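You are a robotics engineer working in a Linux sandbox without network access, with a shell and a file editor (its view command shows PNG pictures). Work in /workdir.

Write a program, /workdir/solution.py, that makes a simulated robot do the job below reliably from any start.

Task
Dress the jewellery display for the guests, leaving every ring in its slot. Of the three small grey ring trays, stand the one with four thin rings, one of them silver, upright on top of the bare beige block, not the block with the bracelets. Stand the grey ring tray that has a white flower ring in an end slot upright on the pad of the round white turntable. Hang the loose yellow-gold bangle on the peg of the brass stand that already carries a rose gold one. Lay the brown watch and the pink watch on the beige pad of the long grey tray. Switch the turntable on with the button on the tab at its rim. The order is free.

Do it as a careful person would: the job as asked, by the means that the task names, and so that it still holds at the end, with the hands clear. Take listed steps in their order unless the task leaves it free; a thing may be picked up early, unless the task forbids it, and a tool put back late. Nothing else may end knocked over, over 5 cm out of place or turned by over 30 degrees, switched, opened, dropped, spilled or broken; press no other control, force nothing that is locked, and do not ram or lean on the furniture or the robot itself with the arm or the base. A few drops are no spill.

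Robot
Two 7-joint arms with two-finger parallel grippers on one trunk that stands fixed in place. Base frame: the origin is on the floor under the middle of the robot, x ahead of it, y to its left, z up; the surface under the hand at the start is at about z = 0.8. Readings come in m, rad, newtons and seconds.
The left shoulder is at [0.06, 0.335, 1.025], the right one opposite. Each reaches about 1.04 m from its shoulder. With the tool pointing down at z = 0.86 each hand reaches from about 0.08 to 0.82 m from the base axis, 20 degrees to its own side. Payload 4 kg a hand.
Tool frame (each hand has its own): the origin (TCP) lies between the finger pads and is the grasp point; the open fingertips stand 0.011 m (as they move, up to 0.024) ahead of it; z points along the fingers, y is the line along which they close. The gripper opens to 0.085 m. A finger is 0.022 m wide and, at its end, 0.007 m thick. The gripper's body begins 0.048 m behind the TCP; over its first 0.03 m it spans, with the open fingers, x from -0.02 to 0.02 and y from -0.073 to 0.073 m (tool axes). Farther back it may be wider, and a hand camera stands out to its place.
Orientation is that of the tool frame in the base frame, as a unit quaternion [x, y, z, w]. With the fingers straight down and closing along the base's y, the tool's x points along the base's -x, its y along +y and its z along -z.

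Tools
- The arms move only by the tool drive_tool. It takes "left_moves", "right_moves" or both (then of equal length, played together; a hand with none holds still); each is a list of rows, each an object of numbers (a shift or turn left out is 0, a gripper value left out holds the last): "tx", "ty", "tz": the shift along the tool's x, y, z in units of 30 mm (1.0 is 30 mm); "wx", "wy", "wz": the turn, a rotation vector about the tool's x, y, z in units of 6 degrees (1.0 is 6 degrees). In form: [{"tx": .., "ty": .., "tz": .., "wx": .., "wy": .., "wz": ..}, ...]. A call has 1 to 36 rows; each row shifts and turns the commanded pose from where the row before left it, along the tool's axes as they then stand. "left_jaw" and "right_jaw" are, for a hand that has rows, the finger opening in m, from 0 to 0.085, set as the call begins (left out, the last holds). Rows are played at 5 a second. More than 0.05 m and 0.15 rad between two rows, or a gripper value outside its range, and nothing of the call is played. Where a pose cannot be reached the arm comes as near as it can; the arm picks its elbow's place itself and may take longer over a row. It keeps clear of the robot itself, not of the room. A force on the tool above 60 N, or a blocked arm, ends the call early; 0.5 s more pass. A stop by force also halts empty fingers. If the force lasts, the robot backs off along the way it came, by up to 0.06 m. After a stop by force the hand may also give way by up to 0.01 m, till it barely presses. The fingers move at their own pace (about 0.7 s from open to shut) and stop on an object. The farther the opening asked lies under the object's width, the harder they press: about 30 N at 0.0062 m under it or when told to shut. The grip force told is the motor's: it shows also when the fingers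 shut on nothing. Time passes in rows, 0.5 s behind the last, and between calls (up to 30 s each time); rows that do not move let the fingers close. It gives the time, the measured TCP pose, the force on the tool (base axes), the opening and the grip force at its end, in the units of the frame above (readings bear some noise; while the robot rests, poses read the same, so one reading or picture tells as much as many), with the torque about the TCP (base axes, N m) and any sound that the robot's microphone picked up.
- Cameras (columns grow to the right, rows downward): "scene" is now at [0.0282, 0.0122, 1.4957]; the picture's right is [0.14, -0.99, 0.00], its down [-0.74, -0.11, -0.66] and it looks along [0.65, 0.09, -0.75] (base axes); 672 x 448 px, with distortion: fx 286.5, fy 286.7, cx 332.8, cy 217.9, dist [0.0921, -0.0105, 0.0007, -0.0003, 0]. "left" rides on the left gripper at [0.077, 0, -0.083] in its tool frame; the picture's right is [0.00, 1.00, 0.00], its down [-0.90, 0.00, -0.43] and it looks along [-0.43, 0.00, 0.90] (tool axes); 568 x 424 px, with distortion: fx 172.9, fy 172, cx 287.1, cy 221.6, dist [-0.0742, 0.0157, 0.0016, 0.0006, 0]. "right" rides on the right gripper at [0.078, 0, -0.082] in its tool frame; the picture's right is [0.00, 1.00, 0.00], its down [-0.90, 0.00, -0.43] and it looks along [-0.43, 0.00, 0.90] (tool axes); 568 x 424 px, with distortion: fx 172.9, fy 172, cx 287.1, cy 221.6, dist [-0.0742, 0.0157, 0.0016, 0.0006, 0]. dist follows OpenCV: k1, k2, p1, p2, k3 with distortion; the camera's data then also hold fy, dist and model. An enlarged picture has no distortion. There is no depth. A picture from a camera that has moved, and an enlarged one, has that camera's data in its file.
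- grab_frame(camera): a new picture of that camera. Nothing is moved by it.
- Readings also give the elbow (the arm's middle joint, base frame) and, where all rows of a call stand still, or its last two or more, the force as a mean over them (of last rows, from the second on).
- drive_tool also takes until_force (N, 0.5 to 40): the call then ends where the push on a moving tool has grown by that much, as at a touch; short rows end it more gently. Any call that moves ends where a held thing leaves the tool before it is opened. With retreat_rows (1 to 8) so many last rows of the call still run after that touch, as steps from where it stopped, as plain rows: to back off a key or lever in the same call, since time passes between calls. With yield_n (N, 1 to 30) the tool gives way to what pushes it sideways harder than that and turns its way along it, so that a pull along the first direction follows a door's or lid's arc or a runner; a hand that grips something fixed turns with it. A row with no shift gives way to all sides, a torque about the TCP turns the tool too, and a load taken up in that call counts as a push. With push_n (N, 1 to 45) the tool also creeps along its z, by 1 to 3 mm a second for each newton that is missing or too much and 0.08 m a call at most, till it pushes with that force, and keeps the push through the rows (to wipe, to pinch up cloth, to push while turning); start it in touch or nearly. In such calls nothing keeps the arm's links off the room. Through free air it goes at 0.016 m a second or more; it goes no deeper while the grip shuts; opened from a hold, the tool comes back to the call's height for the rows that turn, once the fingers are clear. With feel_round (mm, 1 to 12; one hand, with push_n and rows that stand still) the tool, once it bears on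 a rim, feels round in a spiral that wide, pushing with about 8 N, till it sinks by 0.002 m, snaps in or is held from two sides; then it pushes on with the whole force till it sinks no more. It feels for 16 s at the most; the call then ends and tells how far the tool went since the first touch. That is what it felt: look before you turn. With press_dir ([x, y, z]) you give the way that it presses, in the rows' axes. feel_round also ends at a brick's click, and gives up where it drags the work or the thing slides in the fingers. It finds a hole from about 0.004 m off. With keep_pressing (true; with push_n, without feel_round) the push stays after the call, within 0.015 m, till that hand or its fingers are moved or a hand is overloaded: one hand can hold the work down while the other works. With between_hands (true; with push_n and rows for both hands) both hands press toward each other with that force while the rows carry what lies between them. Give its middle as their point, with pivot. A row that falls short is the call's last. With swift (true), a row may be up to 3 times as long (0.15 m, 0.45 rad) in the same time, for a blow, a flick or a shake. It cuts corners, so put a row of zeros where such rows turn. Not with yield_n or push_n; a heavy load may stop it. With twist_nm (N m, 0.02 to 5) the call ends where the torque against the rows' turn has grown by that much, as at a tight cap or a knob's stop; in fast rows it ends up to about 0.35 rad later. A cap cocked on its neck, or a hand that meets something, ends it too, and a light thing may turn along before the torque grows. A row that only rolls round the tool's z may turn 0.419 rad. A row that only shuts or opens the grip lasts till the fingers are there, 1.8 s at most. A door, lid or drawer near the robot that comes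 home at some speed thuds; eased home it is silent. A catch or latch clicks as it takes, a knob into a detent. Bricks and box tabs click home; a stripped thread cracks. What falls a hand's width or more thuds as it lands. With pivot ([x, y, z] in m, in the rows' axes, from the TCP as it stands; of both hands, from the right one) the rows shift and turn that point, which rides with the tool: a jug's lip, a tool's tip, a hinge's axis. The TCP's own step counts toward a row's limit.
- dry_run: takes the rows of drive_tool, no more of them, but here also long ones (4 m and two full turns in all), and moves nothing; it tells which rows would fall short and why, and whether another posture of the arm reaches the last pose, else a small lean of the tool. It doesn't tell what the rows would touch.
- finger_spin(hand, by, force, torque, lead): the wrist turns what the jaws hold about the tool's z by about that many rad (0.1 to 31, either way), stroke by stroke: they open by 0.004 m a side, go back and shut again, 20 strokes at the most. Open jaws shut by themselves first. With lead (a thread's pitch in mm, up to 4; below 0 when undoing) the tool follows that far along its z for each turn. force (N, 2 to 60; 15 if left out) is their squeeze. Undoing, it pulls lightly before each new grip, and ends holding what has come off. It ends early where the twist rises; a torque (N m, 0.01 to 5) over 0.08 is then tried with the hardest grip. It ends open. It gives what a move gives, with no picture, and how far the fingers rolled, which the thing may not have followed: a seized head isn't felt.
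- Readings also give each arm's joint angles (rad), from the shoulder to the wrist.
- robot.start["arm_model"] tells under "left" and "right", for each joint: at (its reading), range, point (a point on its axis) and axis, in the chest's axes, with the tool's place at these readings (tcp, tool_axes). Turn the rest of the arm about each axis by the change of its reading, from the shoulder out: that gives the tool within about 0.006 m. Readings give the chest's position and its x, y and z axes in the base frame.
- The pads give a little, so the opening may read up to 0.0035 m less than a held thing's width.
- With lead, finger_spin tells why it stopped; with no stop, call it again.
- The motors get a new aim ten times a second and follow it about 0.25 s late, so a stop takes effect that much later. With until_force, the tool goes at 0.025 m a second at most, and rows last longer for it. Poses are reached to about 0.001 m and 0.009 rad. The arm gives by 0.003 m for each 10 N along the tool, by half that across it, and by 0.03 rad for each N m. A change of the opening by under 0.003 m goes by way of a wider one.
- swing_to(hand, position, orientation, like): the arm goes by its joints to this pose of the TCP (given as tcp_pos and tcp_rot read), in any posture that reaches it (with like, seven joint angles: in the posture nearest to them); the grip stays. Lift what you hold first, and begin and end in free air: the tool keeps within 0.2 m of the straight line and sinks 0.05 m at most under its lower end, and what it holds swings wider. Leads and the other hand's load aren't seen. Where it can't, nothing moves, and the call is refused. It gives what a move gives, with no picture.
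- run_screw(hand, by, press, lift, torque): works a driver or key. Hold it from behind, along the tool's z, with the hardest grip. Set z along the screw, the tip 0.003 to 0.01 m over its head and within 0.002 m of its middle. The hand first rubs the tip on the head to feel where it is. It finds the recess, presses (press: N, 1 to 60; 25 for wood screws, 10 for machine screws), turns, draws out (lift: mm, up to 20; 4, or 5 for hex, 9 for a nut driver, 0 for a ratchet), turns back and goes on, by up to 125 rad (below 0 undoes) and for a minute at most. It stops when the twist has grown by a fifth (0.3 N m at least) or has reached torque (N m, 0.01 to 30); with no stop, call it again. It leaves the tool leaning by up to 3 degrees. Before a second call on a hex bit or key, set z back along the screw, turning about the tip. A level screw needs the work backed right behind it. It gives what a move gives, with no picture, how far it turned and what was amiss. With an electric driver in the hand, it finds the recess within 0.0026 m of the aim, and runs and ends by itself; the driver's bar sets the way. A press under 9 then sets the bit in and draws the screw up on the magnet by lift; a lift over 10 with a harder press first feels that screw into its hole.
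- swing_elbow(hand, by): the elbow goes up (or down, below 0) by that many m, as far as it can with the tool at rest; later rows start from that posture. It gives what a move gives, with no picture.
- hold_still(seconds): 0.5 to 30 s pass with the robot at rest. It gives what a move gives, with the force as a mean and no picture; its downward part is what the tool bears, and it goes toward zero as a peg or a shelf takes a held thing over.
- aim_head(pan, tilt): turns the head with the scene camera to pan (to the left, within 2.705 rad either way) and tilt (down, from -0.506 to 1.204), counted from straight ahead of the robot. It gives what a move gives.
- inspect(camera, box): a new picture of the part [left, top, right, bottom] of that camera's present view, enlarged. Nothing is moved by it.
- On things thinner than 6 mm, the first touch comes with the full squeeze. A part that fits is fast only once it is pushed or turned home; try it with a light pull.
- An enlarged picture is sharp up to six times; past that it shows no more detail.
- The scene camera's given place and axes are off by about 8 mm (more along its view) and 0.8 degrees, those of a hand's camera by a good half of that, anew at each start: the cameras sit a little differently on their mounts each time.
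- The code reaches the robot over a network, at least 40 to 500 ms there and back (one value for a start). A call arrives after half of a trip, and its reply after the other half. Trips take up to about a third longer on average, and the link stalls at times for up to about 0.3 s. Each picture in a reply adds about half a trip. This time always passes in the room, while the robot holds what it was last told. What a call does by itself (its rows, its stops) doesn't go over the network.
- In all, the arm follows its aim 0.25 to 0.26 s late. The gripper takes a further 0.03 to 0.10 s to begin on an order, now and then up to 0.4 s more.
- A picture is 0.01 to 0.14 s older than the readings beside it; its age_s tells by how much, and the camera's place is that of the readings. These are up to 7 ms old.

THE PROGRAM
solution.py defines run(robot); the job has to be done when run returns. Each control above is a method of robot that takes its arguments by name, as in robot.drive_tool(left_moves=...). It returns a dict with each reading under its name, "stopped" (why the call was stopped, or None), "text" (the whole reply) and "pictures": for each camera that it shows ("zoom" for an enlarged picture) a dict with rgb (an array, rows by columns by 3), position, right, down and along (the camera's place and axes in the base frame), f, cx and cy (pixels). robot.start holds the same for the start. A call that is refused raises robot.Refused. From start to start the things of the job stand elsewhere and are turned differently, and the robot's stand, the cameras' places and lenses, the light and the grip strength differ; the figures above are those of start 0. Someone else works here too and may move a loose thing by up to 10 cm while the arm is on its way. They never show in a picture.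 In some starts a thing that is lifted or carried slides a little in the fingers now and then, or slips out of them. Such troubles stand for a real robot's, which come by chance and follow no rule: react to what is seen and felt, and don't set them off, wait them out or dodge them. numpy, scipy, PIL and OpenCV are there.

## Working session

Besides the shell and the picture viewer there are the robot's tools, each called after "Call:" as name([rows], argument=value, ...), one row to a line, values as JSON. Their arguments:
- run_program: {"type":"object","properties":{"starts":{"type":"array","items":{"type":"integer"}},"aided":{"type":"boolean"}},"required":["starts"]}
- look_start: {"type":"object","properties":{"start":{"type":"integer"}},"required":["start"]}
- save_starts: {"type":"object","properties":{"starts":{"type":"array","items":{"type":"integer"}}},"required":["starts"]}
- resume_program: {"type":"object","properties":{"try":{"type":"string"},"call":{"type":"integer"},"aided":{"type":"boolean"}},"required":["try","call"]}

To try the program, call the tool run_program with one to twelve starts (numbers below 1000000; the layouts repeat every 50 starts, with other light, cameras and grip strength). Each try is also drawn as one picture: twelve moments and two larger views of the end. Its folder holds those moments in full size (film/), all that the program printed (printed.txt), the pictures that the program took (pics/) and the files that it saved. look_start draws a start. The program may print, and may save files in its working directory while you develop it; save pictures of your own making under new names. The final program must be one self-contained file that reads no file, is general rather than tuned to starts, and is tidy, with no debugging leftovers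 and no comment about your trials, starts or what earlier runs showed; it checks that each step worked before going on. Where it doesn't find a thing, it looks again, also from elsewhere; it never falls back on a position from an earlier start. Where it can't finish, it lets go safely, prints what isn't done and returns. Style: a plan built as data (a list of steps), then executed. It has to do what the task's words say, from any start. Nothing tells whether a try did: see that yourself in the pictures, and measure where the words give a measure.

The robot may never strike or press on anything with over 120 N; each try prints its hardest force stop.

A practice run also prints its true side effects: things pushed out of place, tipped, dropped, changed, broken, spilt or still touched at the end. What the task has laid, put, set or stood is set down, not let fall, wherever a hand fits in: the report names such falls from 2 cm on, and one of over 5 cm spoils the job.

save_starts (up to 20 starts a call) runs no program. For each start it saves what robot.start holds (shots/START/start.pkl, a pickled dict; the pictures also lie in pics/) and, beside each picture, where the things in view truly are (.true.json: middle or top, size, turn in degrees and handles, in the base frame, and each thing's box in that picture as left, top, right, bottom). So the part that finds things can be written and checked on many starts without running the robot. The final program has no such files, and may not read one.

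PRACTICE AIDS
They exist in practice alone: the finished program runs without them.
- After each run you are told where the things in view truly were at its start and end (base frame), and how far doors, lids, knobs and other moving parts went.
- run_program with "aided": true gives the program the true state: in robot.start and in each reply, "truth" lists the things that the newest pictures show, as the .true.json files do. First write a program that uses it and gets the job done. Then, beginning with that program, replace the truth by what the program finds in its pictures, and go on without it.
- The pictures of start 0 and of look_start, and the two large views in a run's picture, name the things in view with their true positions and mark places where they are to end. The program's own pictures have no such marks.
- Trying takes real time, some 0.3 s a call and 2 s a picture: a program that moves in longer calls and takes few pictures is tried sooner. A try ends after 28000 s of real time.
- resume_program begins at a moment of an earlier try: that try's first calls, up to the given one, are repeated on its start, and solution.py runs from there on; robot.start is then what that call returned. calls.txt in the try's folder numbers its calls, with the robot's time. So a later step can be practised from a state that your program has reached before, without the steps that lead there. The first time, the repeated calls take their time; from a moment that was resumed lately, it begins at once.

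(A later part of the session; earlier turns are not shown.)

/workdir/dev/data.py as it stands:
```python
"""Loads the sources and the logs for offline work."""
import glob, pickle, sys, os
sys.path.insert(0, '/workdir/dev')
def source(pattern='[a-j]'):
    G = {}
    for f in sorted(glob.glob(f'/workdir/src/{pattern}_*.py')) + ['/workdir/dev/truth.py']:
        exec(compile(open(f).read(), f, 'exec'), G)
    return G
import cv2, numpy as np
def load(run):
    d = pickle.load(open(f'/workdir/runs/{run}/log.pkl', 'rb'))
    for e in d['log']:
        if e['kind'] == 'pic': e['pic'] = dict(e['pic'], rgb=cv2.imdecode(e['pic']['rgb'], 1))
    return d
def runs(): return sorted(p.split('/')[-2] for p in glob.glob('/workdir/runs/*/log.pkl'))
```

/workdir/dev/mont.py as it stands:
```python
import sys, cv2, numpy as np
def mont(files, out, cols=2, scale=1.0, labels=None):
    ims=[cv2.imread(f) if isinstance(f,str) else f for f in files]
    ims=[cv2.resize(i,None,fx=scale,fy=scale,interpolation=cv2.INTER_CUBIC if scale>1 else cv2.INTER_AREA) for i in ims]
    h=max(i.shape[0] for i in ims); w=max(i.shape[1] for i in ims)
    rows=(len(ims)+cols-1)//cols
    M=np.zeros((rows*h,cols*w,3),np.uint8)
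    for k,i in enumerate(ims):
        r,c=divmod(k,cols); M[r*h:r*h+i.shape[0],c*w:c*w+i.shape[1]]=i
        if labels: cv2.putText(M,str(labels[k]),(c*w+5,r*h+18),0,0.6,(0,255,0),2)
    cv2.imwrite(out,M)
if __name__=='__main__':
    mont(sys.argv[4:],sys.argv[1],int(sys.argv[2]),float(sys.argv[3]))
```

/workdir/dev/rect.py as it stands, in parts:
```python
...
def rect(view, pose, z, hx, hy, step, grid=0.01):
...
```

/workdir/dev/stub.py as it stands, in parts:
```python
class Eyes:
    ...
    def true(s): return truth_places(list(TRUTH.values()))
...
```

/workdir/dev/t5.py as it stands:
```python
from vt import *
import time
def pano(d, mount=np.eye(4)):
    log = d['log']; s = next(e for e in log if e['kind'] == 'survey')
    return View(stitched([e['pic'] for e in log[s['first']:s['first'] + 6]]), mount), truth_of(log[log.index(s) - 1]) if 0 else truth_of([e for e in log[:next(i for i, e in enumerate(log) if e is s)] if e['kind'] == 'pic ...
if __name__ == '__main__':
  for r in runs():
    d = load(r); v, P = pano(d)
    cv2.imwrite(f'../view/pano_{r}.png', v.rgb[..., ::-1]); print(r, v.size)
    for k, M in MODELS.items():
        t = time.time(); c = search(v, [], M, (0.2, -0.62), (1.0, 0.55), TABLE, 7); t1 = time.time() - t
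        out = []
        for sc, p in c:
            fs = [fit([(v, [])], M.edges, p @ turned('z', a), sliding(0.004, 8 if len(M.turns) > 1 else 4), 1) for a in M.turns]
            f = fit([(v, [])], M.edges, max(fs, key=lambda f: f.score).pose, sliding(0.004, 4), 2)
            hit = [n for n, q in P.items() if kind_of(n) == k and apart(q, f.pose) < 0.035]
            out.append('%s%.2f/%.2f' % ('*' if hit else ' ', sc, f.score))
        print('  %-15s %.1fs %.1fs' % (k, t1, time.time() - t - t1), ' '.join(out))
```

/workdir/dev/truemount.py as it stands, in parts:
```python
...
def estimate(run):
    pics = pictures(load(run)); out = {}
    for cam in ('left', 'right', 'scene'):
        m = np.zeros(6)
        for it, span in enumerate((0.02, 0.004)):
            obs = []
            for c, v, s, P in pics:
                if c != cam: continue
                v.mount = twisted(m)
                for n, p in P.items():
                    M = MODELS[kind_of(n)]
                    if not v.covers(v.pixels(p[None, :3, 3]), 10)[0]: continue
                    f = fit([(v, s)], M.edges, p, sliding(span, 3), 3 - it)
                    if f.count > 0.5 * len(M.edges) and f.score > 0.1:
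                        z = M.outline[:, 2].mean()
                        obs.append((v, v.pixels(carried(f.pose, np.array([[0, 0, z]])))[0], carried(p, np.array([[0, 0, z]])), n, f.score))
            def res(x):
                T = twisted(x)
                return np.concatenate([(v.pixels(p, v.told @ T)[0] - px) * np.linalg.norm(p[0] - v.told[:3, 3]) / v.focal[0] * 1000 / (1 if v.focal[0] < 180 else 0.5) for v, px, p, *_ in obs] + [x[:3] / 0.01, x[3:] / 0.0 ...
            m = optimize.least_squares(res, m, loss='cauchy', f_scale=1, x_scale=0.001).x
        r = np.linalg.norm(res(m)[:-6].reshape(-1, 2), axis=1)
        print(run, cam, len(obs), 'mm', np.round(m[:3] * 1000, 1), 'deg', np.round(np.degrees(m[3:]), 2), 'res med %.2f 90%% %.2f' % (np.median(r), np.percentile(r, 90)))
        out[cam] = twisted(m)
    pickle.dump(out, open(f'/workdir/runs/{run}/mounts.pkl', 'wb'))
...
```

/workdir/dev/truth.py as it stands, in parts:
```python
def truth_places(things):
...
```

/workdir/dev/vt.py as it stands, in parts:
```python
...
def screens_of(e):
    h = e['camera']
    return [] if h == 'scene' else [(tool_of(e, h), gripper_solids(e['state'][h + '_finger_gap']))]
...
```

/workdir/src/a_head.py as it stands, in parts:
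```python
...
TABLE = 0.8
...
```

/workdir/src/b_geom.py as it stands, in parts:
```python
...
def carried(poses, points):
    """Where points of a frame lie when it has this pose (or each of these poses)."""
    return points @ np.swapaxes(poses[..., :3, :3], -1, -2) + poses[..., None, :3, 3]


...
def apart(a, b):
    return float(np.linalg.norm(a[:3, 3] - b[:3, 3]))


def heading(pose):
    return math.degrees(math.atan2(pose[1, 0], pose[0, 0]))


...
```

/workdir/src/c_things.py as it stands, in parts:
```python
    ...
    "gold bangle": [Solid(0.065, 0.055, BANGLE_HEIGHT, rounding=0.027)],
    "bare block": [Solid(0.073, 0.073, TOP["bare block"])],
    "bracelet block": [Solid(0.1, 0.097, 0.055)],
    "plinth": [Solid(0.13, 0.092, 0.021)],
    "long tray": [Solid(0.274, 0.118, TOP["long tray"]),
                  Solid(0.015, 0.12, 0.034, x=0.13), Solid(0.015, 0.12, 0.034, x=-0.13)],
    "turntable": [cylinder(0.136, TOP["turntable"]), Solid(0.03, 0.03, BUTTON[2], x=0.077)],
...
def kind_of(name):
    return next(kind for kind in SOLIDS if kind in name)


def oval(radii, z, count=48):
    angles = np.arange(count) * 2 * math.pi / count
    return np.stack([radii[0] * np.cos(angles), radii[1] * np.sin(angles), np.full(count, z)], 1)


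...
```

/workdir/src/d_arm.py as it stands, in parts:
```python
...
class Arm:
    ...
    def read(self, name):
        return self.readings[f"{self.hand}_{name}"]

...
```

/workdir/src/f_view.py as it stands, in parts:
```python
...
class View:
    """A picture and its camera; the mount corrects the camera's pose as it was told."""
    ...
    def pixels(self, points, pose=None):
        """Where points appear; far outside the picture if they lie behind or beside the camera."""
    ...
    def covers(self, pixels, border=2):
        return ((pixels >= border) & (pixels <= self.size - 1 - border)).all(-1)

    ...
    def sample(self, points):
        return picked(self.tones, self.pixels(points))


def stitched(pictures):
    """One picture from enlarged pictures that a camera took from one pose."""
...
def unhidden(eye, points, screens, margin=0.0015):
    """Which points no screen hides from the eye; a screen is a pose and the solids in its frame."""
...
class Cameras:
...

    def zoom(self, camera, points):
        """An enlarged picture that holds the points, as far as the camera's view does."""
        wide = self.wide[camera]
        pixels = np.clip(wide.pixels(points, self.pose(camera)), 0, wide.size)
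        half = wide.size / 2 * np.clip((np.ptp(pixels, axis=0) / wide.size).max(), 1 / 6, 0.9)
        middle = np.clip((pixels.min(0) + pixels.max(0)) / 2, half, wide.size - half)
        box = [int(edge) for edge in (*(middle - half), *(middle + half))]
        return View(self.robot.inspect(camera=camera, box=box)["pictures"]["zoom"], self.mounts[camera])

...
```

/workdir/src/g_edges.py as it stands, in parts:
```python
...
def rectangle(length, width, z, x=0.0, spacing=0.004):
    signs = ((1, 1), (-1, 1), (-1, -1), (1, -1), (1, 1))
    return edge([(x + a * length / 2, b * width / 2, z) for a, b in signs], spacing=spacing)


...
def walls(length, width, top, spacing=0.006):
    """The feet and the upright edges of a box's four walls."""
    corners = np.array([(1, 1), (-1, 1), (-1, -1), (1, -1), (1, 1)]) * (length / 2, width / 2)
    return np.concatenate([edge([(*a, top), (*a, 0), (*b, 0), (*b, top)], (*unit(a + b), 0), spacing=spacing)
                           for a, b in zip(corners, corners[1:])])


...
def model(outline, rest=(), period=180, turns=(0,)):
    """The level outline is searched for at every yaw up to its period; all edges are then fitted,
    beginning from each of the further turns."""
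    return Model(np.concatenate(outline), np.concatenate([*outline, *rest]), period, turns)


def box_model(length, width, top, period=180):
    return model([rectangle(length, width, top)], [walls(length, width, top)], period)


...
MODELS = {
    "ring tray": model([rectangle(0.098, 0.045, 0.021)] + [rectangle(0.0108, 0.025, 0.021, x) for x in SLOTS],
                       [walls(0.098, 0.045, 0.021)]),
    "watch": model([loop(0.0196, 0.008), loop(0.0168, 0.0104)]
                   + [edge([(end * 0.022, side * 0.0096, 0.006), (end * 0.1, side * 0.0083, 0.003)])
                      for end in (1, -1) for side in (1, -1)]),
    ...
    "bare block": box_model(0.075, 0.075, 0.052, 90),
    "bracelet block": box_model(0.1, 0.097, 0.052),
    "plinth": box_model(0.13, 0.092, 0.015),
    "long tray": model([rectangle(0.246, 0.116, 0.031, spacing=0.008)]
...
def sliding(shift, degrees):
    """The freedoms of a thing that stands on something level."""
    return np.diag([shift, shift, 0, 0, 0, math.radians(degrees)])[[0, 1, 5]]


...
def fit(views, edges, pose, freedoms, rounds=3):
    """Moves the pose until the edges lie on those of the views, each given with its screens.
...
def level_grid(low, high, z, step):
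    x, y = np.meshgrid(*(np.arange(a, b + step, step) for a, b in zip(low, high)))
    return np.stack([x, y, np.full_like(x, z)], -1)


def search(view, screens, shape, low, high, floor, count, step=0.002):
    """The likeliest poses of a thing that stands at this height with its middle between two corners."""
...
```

View /workdir/view/a.png

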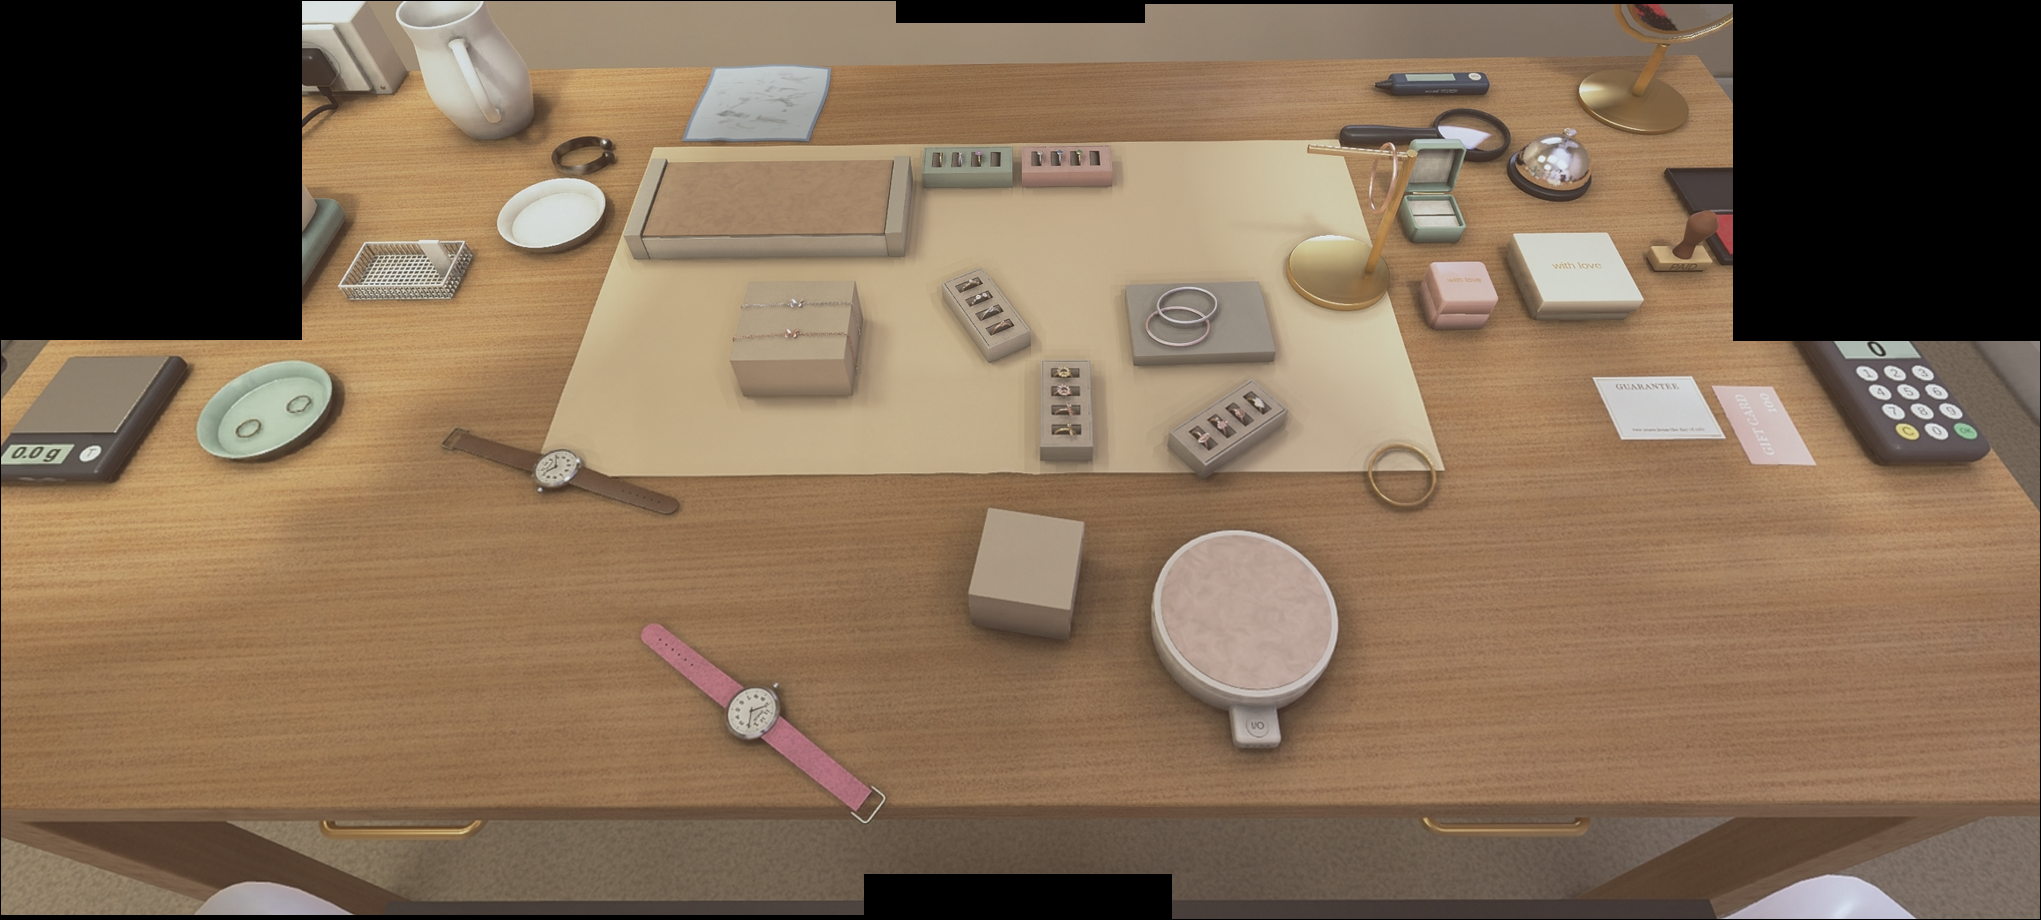

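View /workdir/view/b.png

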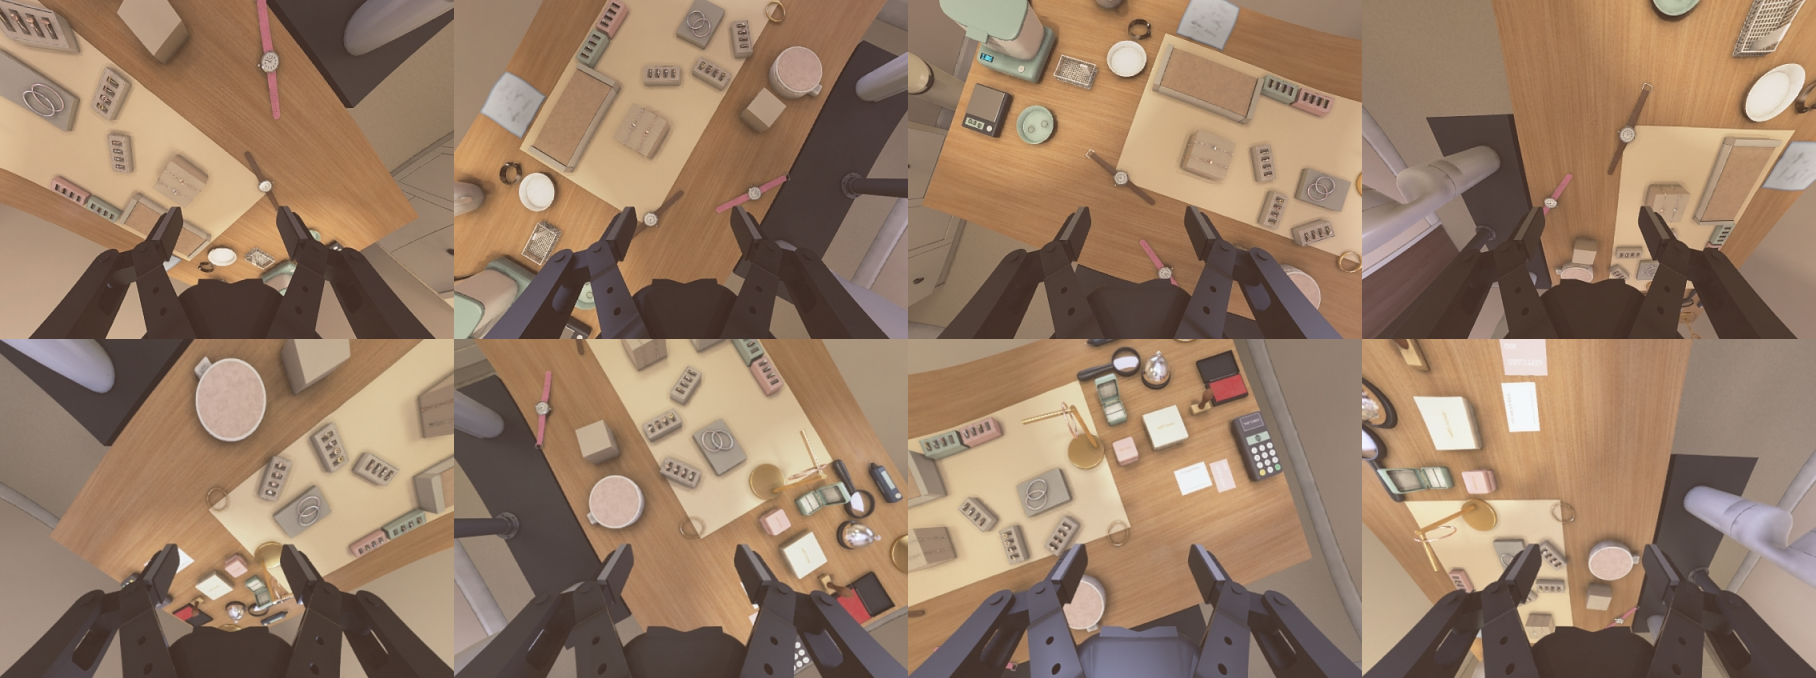

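```bash
cd /workdir/dev && export OMP_NUM_THREADS=1 OPENBLAS_NUM_THREADS=1 && cat > /tmp/a.py <<'E'
import sys; sys.path.insert(0,'/workdir/dev')
from vt import *
import json, collections
R=collections.defaultdict(list)
for s in range(20):
    for f in glob.glob(f'/workdir/shots/{s}/pics/*.true.json'):
        T=json.load(open(f)); T=T if isinstance(T,list) else T.get('things') or next(v for v in T.values() if isinstance(v,list))
        for n,p in truth_places(T).items(): R[n].append((s,*p[:3,3],heading(p)))
for n,v in R.items():
    v=np.array(sorted({a[0]:a for a in v}.values()))
    print('%-17s n%2d x %.2f..%.2f y %.2f..%.2f z %.4f..%.4f yaw %4.0f..%4.0f'%(n,len(v),v[:,1].min(),v[:,1].max(),v[:,2].min(),v[:,2].max(),v[:,3].min(),v[:,3].max(),v[:,4].min(),v[:,4].max()))
E
python3 /tmp/a.py; sed -i 's/Solid(0.073, 0.073, TOP/Solid(0.075, 0.075, TOP/; s/Solid(0.274, 0.118, TOP/Solid(0.28, 0.122, TOP/; s/Solid(0.015, 0.12, 0.034, x=0.13), Solid(0.015, 0.12, 0.034, x=-0.13)/Solid(0.018, 0.122, 0.034, x=0.131), Solid(0.018, 0.122, 0.034, x=-0.131)/' ../src/c_things.py; sed -i 's/(0.02, 0.004))/(0.035 if cam == "scene" else 0.015, 0.006, 0.003))/; s/, 3 - it)/, 3 if it == 0 else 2)/' truemount.py; (python3 truemount.py 006_start63 007_start1 007_start3 007_start5 007_start6 007_start8 007_start9 > /tmp/m1.txt &  python3 truemount.py 007_start10 007_start11 007_start12 007_start14 007_start15 007_start16 > /tmp/m2.txt; wait); cat /tmp/m1.txt /tmp/m2.txt | grep start
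```

```text
thin ring tray    n20 x 0.45..0.84 y -0.10..0.20 z 0.8005..0.8005 yaw -134.. 167
bare block        n20 x 0.26..0.51 y -0.14..0.17 z 0.8000..0.8000 yaw -174..  94
flower ring tray  n20 x 0.40..0.84 y -0.21..0.29 z 0.8005..0.8005 yaw -161.. 120
turntable         n20 x 0.28..0.52 y -0.24..-0.03 z 0.8000..0.8010 yaw -177.. 180
gold bangle       n20 x 0.24..0.53 y -0.57..-0.22 z 0.8000..0.8010 yaw -165.. 173
brass stand       n19 x 0.35..0.84 y -0.59..-0.24 z 0.8000..0.8010 yaw -103.. 175
brown watch       n20 x 0.32..0.62 y 0.17..0.47 z 0.8000..0.8010 yaw -176.. 177
long tray         n20 x 0.76..0.87 y 0.14..0.33 z 0.8010..0.8010 yaw  -95.. 100
pink watch        n20 x 0.23..0.51 y 0.10..0.47 z 0.8000..0.8010 yaw -160.. 164
bracelet block    n15 x 0.62..0.72 y 0.12..0.27 z 0.8010..0.8010 yaw  -90.. -90
third ring tray   n13 x 0.55..0.59 y -0.07..0.03 z 0.8005..0.8005 yaw   -1..  -1
plinth            n 1 x 0.70..0.70 y -0.20..-0.20 z 0.8010..0.8010 yaw  -88.. -88
006_start63 left 28 mm [-2.7 -0.1 -4.2] deg [ 0.13 -0.01 -0.34] res med 1.67 90% 3.08
006_start63 right 37 mm [-0.8  0.2  1.8] deg [-0.31  0.37  0.16] res med 1.10 90% 3.31
006_start63 scene 26 mm [10.9  4.5 -2.3] deg [-0.77 -0.37 -0.71] res med 1.01 90% 1.24
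007_start1 left 35 mm [-3.8 -2.7 -6.6] deg [-0.51 -0.46 -0.01] res med 1.00 90% 2.79
007_start1 right 32 mm [-2.5  1.1 -3. ] deg [ 0.06  0.62 -0.09] res med 1.62 90% 3.04
007_start1 scene 22 mm [ -2.1   0.5 -11.1] deg [-0.42  0.48 -0.63] res med 0.65 90% 2.48
007_start3 left 41 mm [-0.7 -3.6 -5.6] deg [0.13 0.35 0.38] res med 1.19 90% 3.13
007_start3 right 37 mm [-1.5 -0.4  4.2] deg [ 0.49  0.37 -0.31] res med 1.45 90% 4.79
007_start3 scene 20 mm [-3.5  5.9 -8. ] deg [ 0.72 -0.73  0.62] res med 1.25 90% 2.10
007_start5 left 39 mm [-0.7  2.1 -5.2] deg [-0.37  0.43  0.03] res med 1.07 90% 3.08
007_start5 right 19 mm [ 4.4 -6.  10.2] deg [-0.32  0.02  0.33] res med 0.93 90% 4.41
007_start5 scene 15 mm [ 1.5  6.6 24.1] deg [-0.12 -0.53 -0.75] res med 1.37 90% 2.67
007_start6 left 42 mm [ 0.1  2.2 -1.6] deg [-0.42  0.43  0.31] res med 1.13 90% 2.60
007_start6 right 24 mm [ 0.5  2.2 -8.4] deg [ 0.42 -0.25 -0.2 ] res med 1.43 90% 4.79
007_start6 scene 17 mm [6.  2.1 1. ] deg [ 0.72 -0.68 -0.19] res med 1.92 90% 2.98
007_start8 left 38 mm [ 0.8  4.6 10.4] deg [-0.3  -0.32  0.29] res med 1.42 90% 3.91
007_start8 right 34 mm [ 3.8 -2.  -5.7] deg [-0.03  0.26 -0.44] res med 1.08 90% 2.19
007_start8 scene 17 mm [  2.3   7.6 -16.9] deg [0.87 0.01 0.79] res med 0.57 90% 2.84
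007_start9 left 48 mm [ 0.5  3.7 -7.1] deg [0.23 0.41 0.02] res med 1.08 90% 4.06
007_start9 right 22 mm [-5.8  5.2 -7.8] deg [ 0.14 -0.36 -0.83] res med 1.20 90% 2.45
007_start9 scene 16 mm [-3.9  1.4 -0.6] deg [ 0.22 -0.13 -0.36] res med 1.21 90% 1.89
007_start10 left 33 mm [3.1 4.4 2.7] deg [0.07 0.25 0.25] res med 1.17 90% 2.72
007_start10 right 32 mm [ 1.8  0.9 -6.5] deg [0.39 0.25 0.05] res med 1.55 90% 3.06
007_start10 scene 25 mm [  4.6   2.1 -13.6] deg [-0.02 -0.41 -0.67] res med 1.08 90% 3.06
007_start11 left 30 mm [1.4 5.2 0.9] deg [-0.31 -0.02  0.32] res med 1.68 90% 3.46
007_start11 right 28 mm [4.2 5.4 4.4] deg [ 0.31 -0.23 -0.53] res med 1.48 90% 2.72
007_start11 scene 16 mm [ 3.9 -5.2  1. ] deg [ 0.5  -0.21  0.06] res med 0.68 90% 2.39
007_start12 left 47 mm [ 0.9 -2.6 -0.6] deg [-0.46  0.46 -0.75] res med 1.62 90% 3.06
007_start12 right 25 mm [ 0.2 -4.1 -3.4] deg [-0.23  0.27 -0.04] res med 1.22 90% 3.16
007_start12 scene 17 mm [ 9.2 -0.4  0. ] deg [0.48 0.61 0.5 ] res med 0.83 90% 2.50
007_start14 left 35 mm [ 3.8 -0.4  4. ] deg [-0.15  0.16  0.17] res med 1.20 90% 2.34
007_start14 right 41 mm [ 1.1 -1.9 -9.5] deg [-0.06 -0.13  0.72] res med 1.75 90% 3.80
007_start14 scene 19 mm [ 4.4  1.1 -0.1] deg [0.2  0.46 0.14] res med 0.78 90% 2.54
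007_start15 left 40 mm [ 1.8 -0.2  3.9] deg [-0.51  0.48 -0.12] res med 1.21 90% 2.99
007_start15 right 31 mm [-0.3  2.   3.8] deg [0.24 0.47 0.14] res med 1.45 90% 3.34
007_start15 scene 15 mm [  5.1   3.8 -10.7] deg [0.77 0.58 0.61] res med 2.02 90% 3.12
007_start16 left 44 mm [ -4.2   1.8 -12.3] deg [ 0.33 -0.03  0.5 ] res med 1.00 90% 1.86
007_start16 right 25 mm [-4.2 -2.7 -7.2] deg [ 0.15  0.26 -0.09] res med 1.08 90% 3.91
007_start16 scene 19 mm [2.7 3.1 5.5] deg [ 0.44 -0.24 -0.93] res med 0.94 90% 3.26
```

```bash
cd /workdir/dev && export OMP_NUM_THREADS=1 OPENBLAS_NUM_THREADS=1 && cat > t6.py <<'E'
from t5 import *
from rect import rect
def trays(run):
    """(name, view, pose) for scene zooms and first hand looks"""
    d=load(run); m=pickle.load(open(f'/workdir/runs/{run}/mounts.pkl','rb')); log=d['log']; M=MODELS['ring tray']
    s=next(e for e in log if e['kind']=='survey'); P=s['places']; out=[]
    for e in log[s['first']+6:s['first']+9]:
        if e['kind']!='pic': continue
        v=View(e['pic'],m['scene'])
        n=min([n for n in P if 'ring tray' in n],key=lambda n:np.linalg.norm(v.pixels(P[n][None,:3,3])[0]-v.size/2))
        c=search(v,[],M,P[n][:2,3]-0.03,P[n][:2,3]+0.03,TABLE+0.0005,1)
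        out.append((n,'scene',v,fit([(v,[])],M.edges,c[0][1],sliding(0.004,4)).pose))
    seen=set()
    for e in log:
        if e['kind']=='find' and 'ring tray' in e['args'][1] and e['args'][1] not in seen:
            n=e['args'][1]; seen.add(n); p=log[e['first']]; v=View(p['pic'],m[p['camera']]); t=e['places'][n]
            c=search(v,screens_of(p),M,t[:2,3]-0.03,t[:2,3]+0.03,TABLE+0.0005,1)
            if c: out.append((n,'hand',v,fit([(v,screens_of(p))],M.edges,c[0][1],sliding(0.004,4)).pose))
    return sorted(out,key=lambda a:(a[1],a[0]))
if __name__=='__main__':
    ims=[];L=[]
    for r in sys.argv[1:]:
        T=trays(r)
        for n,c,v,p in T: ims.append(rect(v,p,0.027,0.052,0.024,0.00033,0)); L.append(n[:5])
        while len(ims)%6: ims.append(ims[-1]*0); L.append('')
    mont(ims,'../view/a.png',6,1,L)
E
python3 t6.py 007_start1 007_start3 007_start5 007_start6 007_start8 007_start9 007_start10 007_start11
```

```text
Traceback (most recent call last):
  File "/workdir/dev/t6.py", line 23, in <module>
    T=trays(r)
  File "/workdir/dev/t6.py", line 12, in trays
    out.append((n,'scene',v,fit([(v,[])],M.edges,c[0][1],sliding(0.004,4)).pose))
                                                 ~^^^
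IndexError: list index out of range
```

View /workdir/view/a.png

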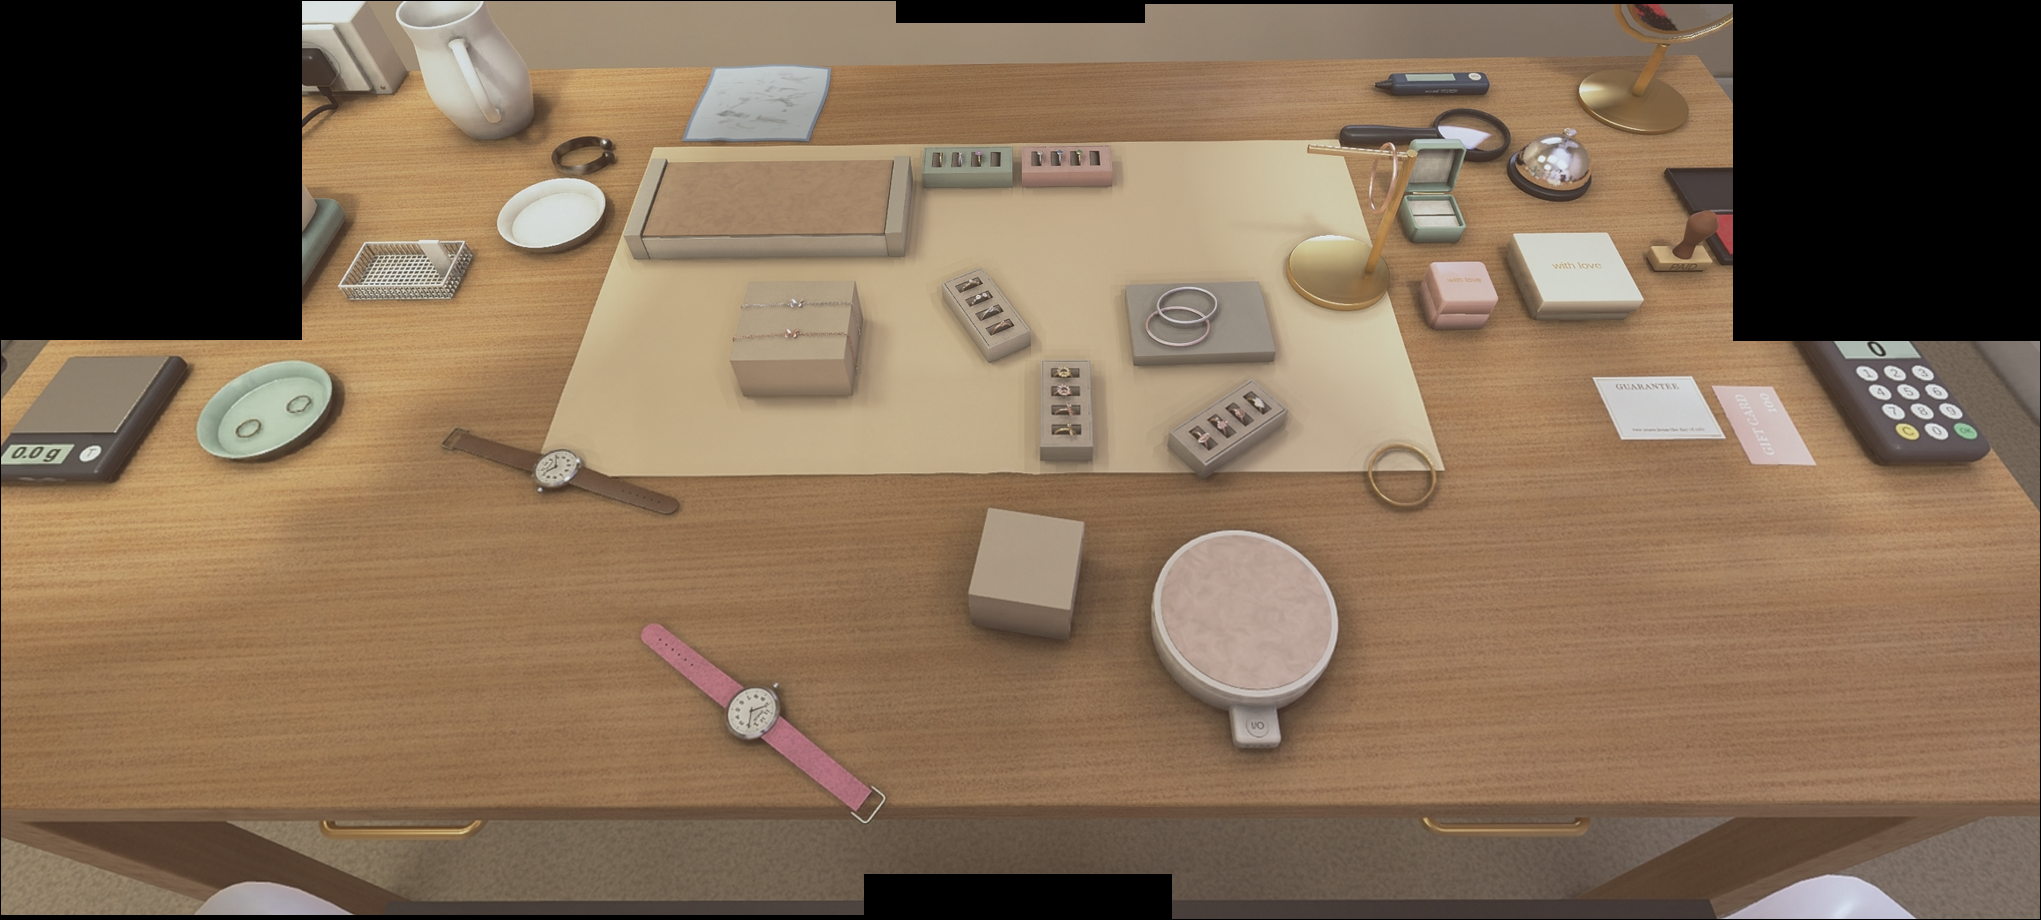

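```bash
cd /workdir && python3 - <<'E'
import re
p='src/f_view.py'; s=open(p).read()
s=s[:s.index('    def zoom(self, camera, points):')]+'''    def enlarged(self, camera, points):
        """An enlarged picture that holds the points, as far as the camera's view does."""
        wide = self.wide[camera]
        pixels = np.clip(wide.pixels(points, self.pose(camera)), 0, wide.size)
        half = wide.size / 2 * np.clip((np.ptp(pixels, axis=0) / wide.size).max(), 1 / 6, 0.9)
        middle = np.clip((pixels.min(0) + pixels.max(0)) / 2, half, wide.size - half)
        box = [int(edge) for edge in (*(middle - half), *(middle + half))]
        return self.robot.inspect(camera=camera, box=box)["pictures"]["zoom"]

    def zoom(self, camera, points):
        return View(self.enlarged(camera, points), self.mounts[camera])

    def panorama(self):
        """The head camera's view of the whole table, enlarged piece by piece."""
        tiles = itertools.product(((0.17, 0.6), (0.58, 1.15)), ((0.64, 0.17), (0.23, -0.23), (-0.17, -0.64)))
        pictures = [self.enlarged("scene", np.array(list(itertools.product(x, y, [TABLE])))) for x, y in tiles]
        return View(stitched(pictures), self.mounts["scene"])

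    def in_sight(self, camera, tool, points, screens):
        pose = self.pose(camera, tool)
        wide = self.wide[camera]
        return wide.covers(wide.pixels(points, pose), 30) & unhidden(pose[:3, 3], points, screens)


'''
open(p,'w').write(s)
p='src/g_edges.py'; s=open(p).read()
s=s.replace('''    "bracelet block": box_model(0.1, 0.097, 0.052),
''','''    "bracelet block": model([rectangle(0.1, 0.097, 0.052)], [walls(0.1, 0.097, 0.052)]),
''')
open(p,'w').write(s)
E
cd dev && export OMP_NUM_THREADS=1 OPENBLAS_NUM_THREADS=1 && cat > t7.py <<'E'
"""candidates with colours, calibrated panorama"""
from t5 import *
SW={'watch':np.array([[x,y,0.004] for x in (-.08,-.06,-.04,.04,.06,.08) for y in (-.003,.003)]),
 'gold bangle':oval((0.031,0.026),0.005,24),'ring tray':np.array([[x,y,0.021] for x in np.linspace(-.04,.04,6) for y in (-.0175,.0175)]),
 'bare block':oval((.02,.02),.052,12),'bracelet block':oval((.03,.035),.052,12),'plinth':oval((.058,.04),.015,12),'long tray':oval((.08,.01),.031,12),
 'turntable':oval((.0645,.0645),.034,24),'brass stand':oval((.04,.04),.008,12)}
out={}
for r in runs():
    if not r.startswith('007'): continue
    d=load(r); m=pickle.load(open(f'/workdir/runs/{r}/mounts.pkl','rb')); v,P=pano(d,m['scene']); R=[]
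    for k,M in MODELS.items():
        step=max(0.002,np.linalg.norm(M.outline[:,:2],axis=1).max()/36)
        for sc,p in search(v,[],M,(0.17,-0.64),(1.0,0.6),TABLE+.0005,12 if k=='ring tray' else 5,step):
            hit=[n for n,q in P.items() if kind_of(n)==k and apart(q,p)<0.008]
            R.append((k,sc,p,hit[0] if hit else None,np.median(v.sample(carried(p,SW[k])),0)))
    table=np.median(v.sample(level_grid((0.22,-0.5),(0.45,0.5),TABLE,0.02).reshape(-1,3)),0)
    out[r]=(R,table)
pickle.dump(out,open('/tmp/cand.pkl','wb'))
E
time python3 t7.py; cat > /tmp/a.py <<'E'
import pickle,numpy as np,collections
out=pickle.load(open('/tmp/cand.pkl','rb')); D=collections.defaultdict(list)
for r,(R,table) in out.items():
    white=[c for k,sc,p,h,c in R if h=='turntable'][0]
    print(r,'table',np.round(table,2),'white',np.round(white,2))
    for k,sc,p,h,c in R: D[(k,h)].append([sc,*(c-white),*p[:2,3]])
for (k,h),v in sorted(D.items(),key=str):
    v=np.array(v)
    if h: print('%-16s n%2d'%(h,len(v)),' '.join('%5.2f..%5.2f'%(v[:,i].min(),v[:,i].max()) for i in range(4)))
    else:
        print('   false',k); 
        for a in v[np.argsort(-v[:,0])][[0,1,2,3,5,8,12]]: print('      ',np.round(a,2))
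E
python3 /tmp/a.py
```

```text
007_start1 table [ 5.02  0.57 -0.47] white [5.44 0.09 0.03]
007_start10 table [ 5.15  0.54 -0.52] white [ 5.54  0.07 -0.04]
007_start11 table [ 4.99  0.56 -0.48] white [ 5.42  0.19 -0.05]
007_start12 table [ 5.23  0.53 -0.57] white [ 5.6   0.   -0.03]
007_start14 table [ 5.08  0.57 -0.41] white [5.52 0.17 0.01]
007_start15 table [ 5.07  0.53 -0.5 ] white [ 5.53  0.09 -0.03]
007_start16 table [ 5.16  0.55 -0.57] white [ 5.56  0.06 -0.14]
007_start3 table [ 4.89  0.45 -0.52] white [ 5.33  0.08 -0.06]
007_start5 table [ 5.16  0.55 -0.47] white [ 5.56  0.08 -0.02]
007_start6 table [ 5.08  0.44 -0.42] white [ 5.47  0.07 -0.01]
007_start8 table [ 5.01  0.51 -0.45] white [ 5.47  0.11 -0.01]
007_start9 table [ 5.    0.56 -0.47] white [ 5.42  0.13 -0.04]
bare block       n12  0.70.. 0.86 -0.19..-0.08  0.09.. 0.19 -0.20..-0.11
   false bare block
       [ 0.61 -0.54  1.43  0.14  0.75 -0.64]
       [ 0.56 -0.21  0.03  0.06  0.61 -0.17]
       [ 0.54 -0.16  0.12 -0.14  0.25 -0.03]
       [ 0.54 -0.25  0.05  0.06  0.61 -0.17]
       [ 0.53 -0.14 -0.04 -0.06  0.69  0.57]
       [ 0.53 -0.29  0.08  0.03  0.61 -0.08]
       [ 0.52 -0.27  0.08  0.02  0.61 -0.12]
bracelet block   n12  0.49.. 0.70 -0.31..-0.06  0.07.. 0.20 -0.32..-0.15
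   false bracelet block
       [ 0.78  0.04 -0.06  0.14  0.72 -0.45]
       [ 0.77  0.09 -0.1  -0.02  0.67 -0.5 ]
       [ 0.77  0.01 -0.04 -0.04  0.67 -0.55]
       [ 0.76  0.09 -0.1  -0.03  0.67 -0.55]
       [ 0.75  0.12 -0.11  0.02  0.67 -0.45]
       [ 0.74  0.05 -0.08 -0.02  0.67 -0.55]
       [ 0.53 -0.07  0.07 -0.22  0.5  -0.32]
brass stand      n11  0.64.. 0.75 -0.63..-0.03  0.07.. 0.50 -0.74..-0.28
   false brass stand
       [ 0.6  -0.35  0.24 -0.53  0.71 -0.3 ]
       [ 0.53 -0.02 -0.02 -0.13  0.81  0.45]
       [ 0.53  0.09 -0.11 -0.04  0.81  0.51]
       [ 0.52  0.09 -0.11 -0.02  0.81  0.5 ]
       [ 0.52 -0.03 -0.02 -0.15  0.81  0.46]
       [ 0.51  0.07 -0.1  -0.04  0.81  0.46]
       [ 0.48  0.11 -0.12  0.01  0.83  0.52]
gold bangle      n12  0.70.. 0.79 -0.67..-0.36  0.31.. 0.52 -0.64..-0.45
   false gold bangle
       [ 0.69 -0.46  0.18 -0.04  0.65 -0.08]
       [ 0.66 -0.29  0.07  0.03  0.65 -0.19]
       [ 0.64 -0.35  0.17  0.    0.65 -0.13]
       [ 0.63 -0.3   0.09  0.01  0.65 -0.18]
       [ 0.63 -0.35  0.19 -0.07  0.65 -0.19]
       [ 0.62 -0.92  0.43 -0.52  0.91  0.51]
       [ 0.61 -0.4   0.39 -0.63  0.93  0.52]
long tray        n12  0.58.. 0.68 -0.44..-0.17  0.22.. 0.37 -0.47..-0.27
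   false long tray
       [ 0.47 -0.3   0.26 -0.37  0.84  0.28]
       [ 0.47 -0.24 -0.01 -0.02  0.8  -0.34]
       [ 0.47 -0.22 -0.01 -0.1   0.79 -0.44]
       [ 0.47 -0.18  0.22 -0.27  0.84  0.33]
       [ 0.46 -0.26  0.37 -0.42  0.84  0.33]
       [ 0.45 -0.35 -0.01 -0.19  0.76 -0.44]
       [ 0.43 -0.22  0.21 -0.33  0.6   0.41]
plinth           n 8  0.58.. 0.70 -0.26..-0.09 -0.00.. 0.10 -0.08.. 0.07
   false plinth
       [ 0.67 -0.15  0.16 -0.13  0.65 -0.1 ]
       [ 0.67 -0.08 -0.02  0.09  0.65 -0.1 ]
       [ 0.65 -0.18  0.14 -0.07  0.7  -0.1 ]
       [ 0.63 -0.11  0.06  0.08  0.65 -0.1 ]
       [ 0.56 -0.43  0.15 -0.24  0.73  0.6 ]
       [ 0.54  0.08 -0.09 -0.03  0.7  -0.53]
       [ 0.53 -0.54  0.12 -0.28  0.72  0.6 ]
flower ring tray n12  0.50.. 0.71 -0.22..-0.06  0.05.. 0.17 -0.21..-0.05
thin ring tray   n12  0.51.. 0.64 -0.22..-0.07  0.06.. 0.19 -0.24..-0.03
third ring tray  n10  0.51.. 0.54 -0.21..-0.09  0.07.. 0.21 -0.15..-0.04
   false ring tray
       [ 0.67 -0.16 -0.13 -0.1   0.88  0.02]
       [ 0.67 -0.28 -0.09 -0.1   0.88  0.02]
       [ 0.66 -0.11 -0.13 -0.01  0.88  0.12]
       [ 0.66 -0.31 -0.06 -0.08  0.88  0.12]
       [ 0.66 -0.26 -0.1  -0.08  0.88  0.02]
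       [ 0.64 -0.21  0.27  0.01  0.88  0.02]
       [ 0.63 -0.05  0.17  0.08  0.88  0.02]
turntable        n12  0.75.. 0.83  0.00.. 0.00  0.00.. 0.00  0.00.. 0.00
   false turntable
       [ 0.49 -0.23  0.41 -0.4   0.84  0.54]
       [ 0.44 -0.31  0.34 -0.52  0.78  0.55]
       [ 0.44 -0.35  0.35 -0.59  0.78  0.5 ]
       [ 0.44 -0.42  0.34 -0.52  0.79  0.49]
       [ 0.43 -0.33  0.42 -0.61  0.83  0.45]
       [ 0.43 -0.54  0.28 -0.44  0.79  0.44]
       [ 0.41 -0.42  0.44 -0.6   0.78  0.54]
brown watch      n12  0.64.. 0.76 -0.79..-0.62  0.35.. 0.53 -0.48..-0.27
pink watch       n12  0.73.. 0.86 -0.47..-0.23  0.69.. 0.81  0.16.. 0.29
   false watch
       [ 0.51 -0.34  0.31 -0.21  0.99 -0.31]
       [ 0.48 -0.58  0.24 -0.26  0.94 -0.36]
       [ 0.48 -0.45  0.52 -0.07  0.22  0.25]
       [ 0.48 -0.53  0.31 -0.25  0.94 -0.31]
       [ 0.47 -0.44  0.38 -0.32  0.24  0.55]
       [ 0.45 -0.09  0.16 -0.13  0.77  0.22]
       [ 0.44 -0.08  0.06 -0.23  0.85  0.37]
real	4m29.656s
user	3m32.633s
sys	0m2.311s
```

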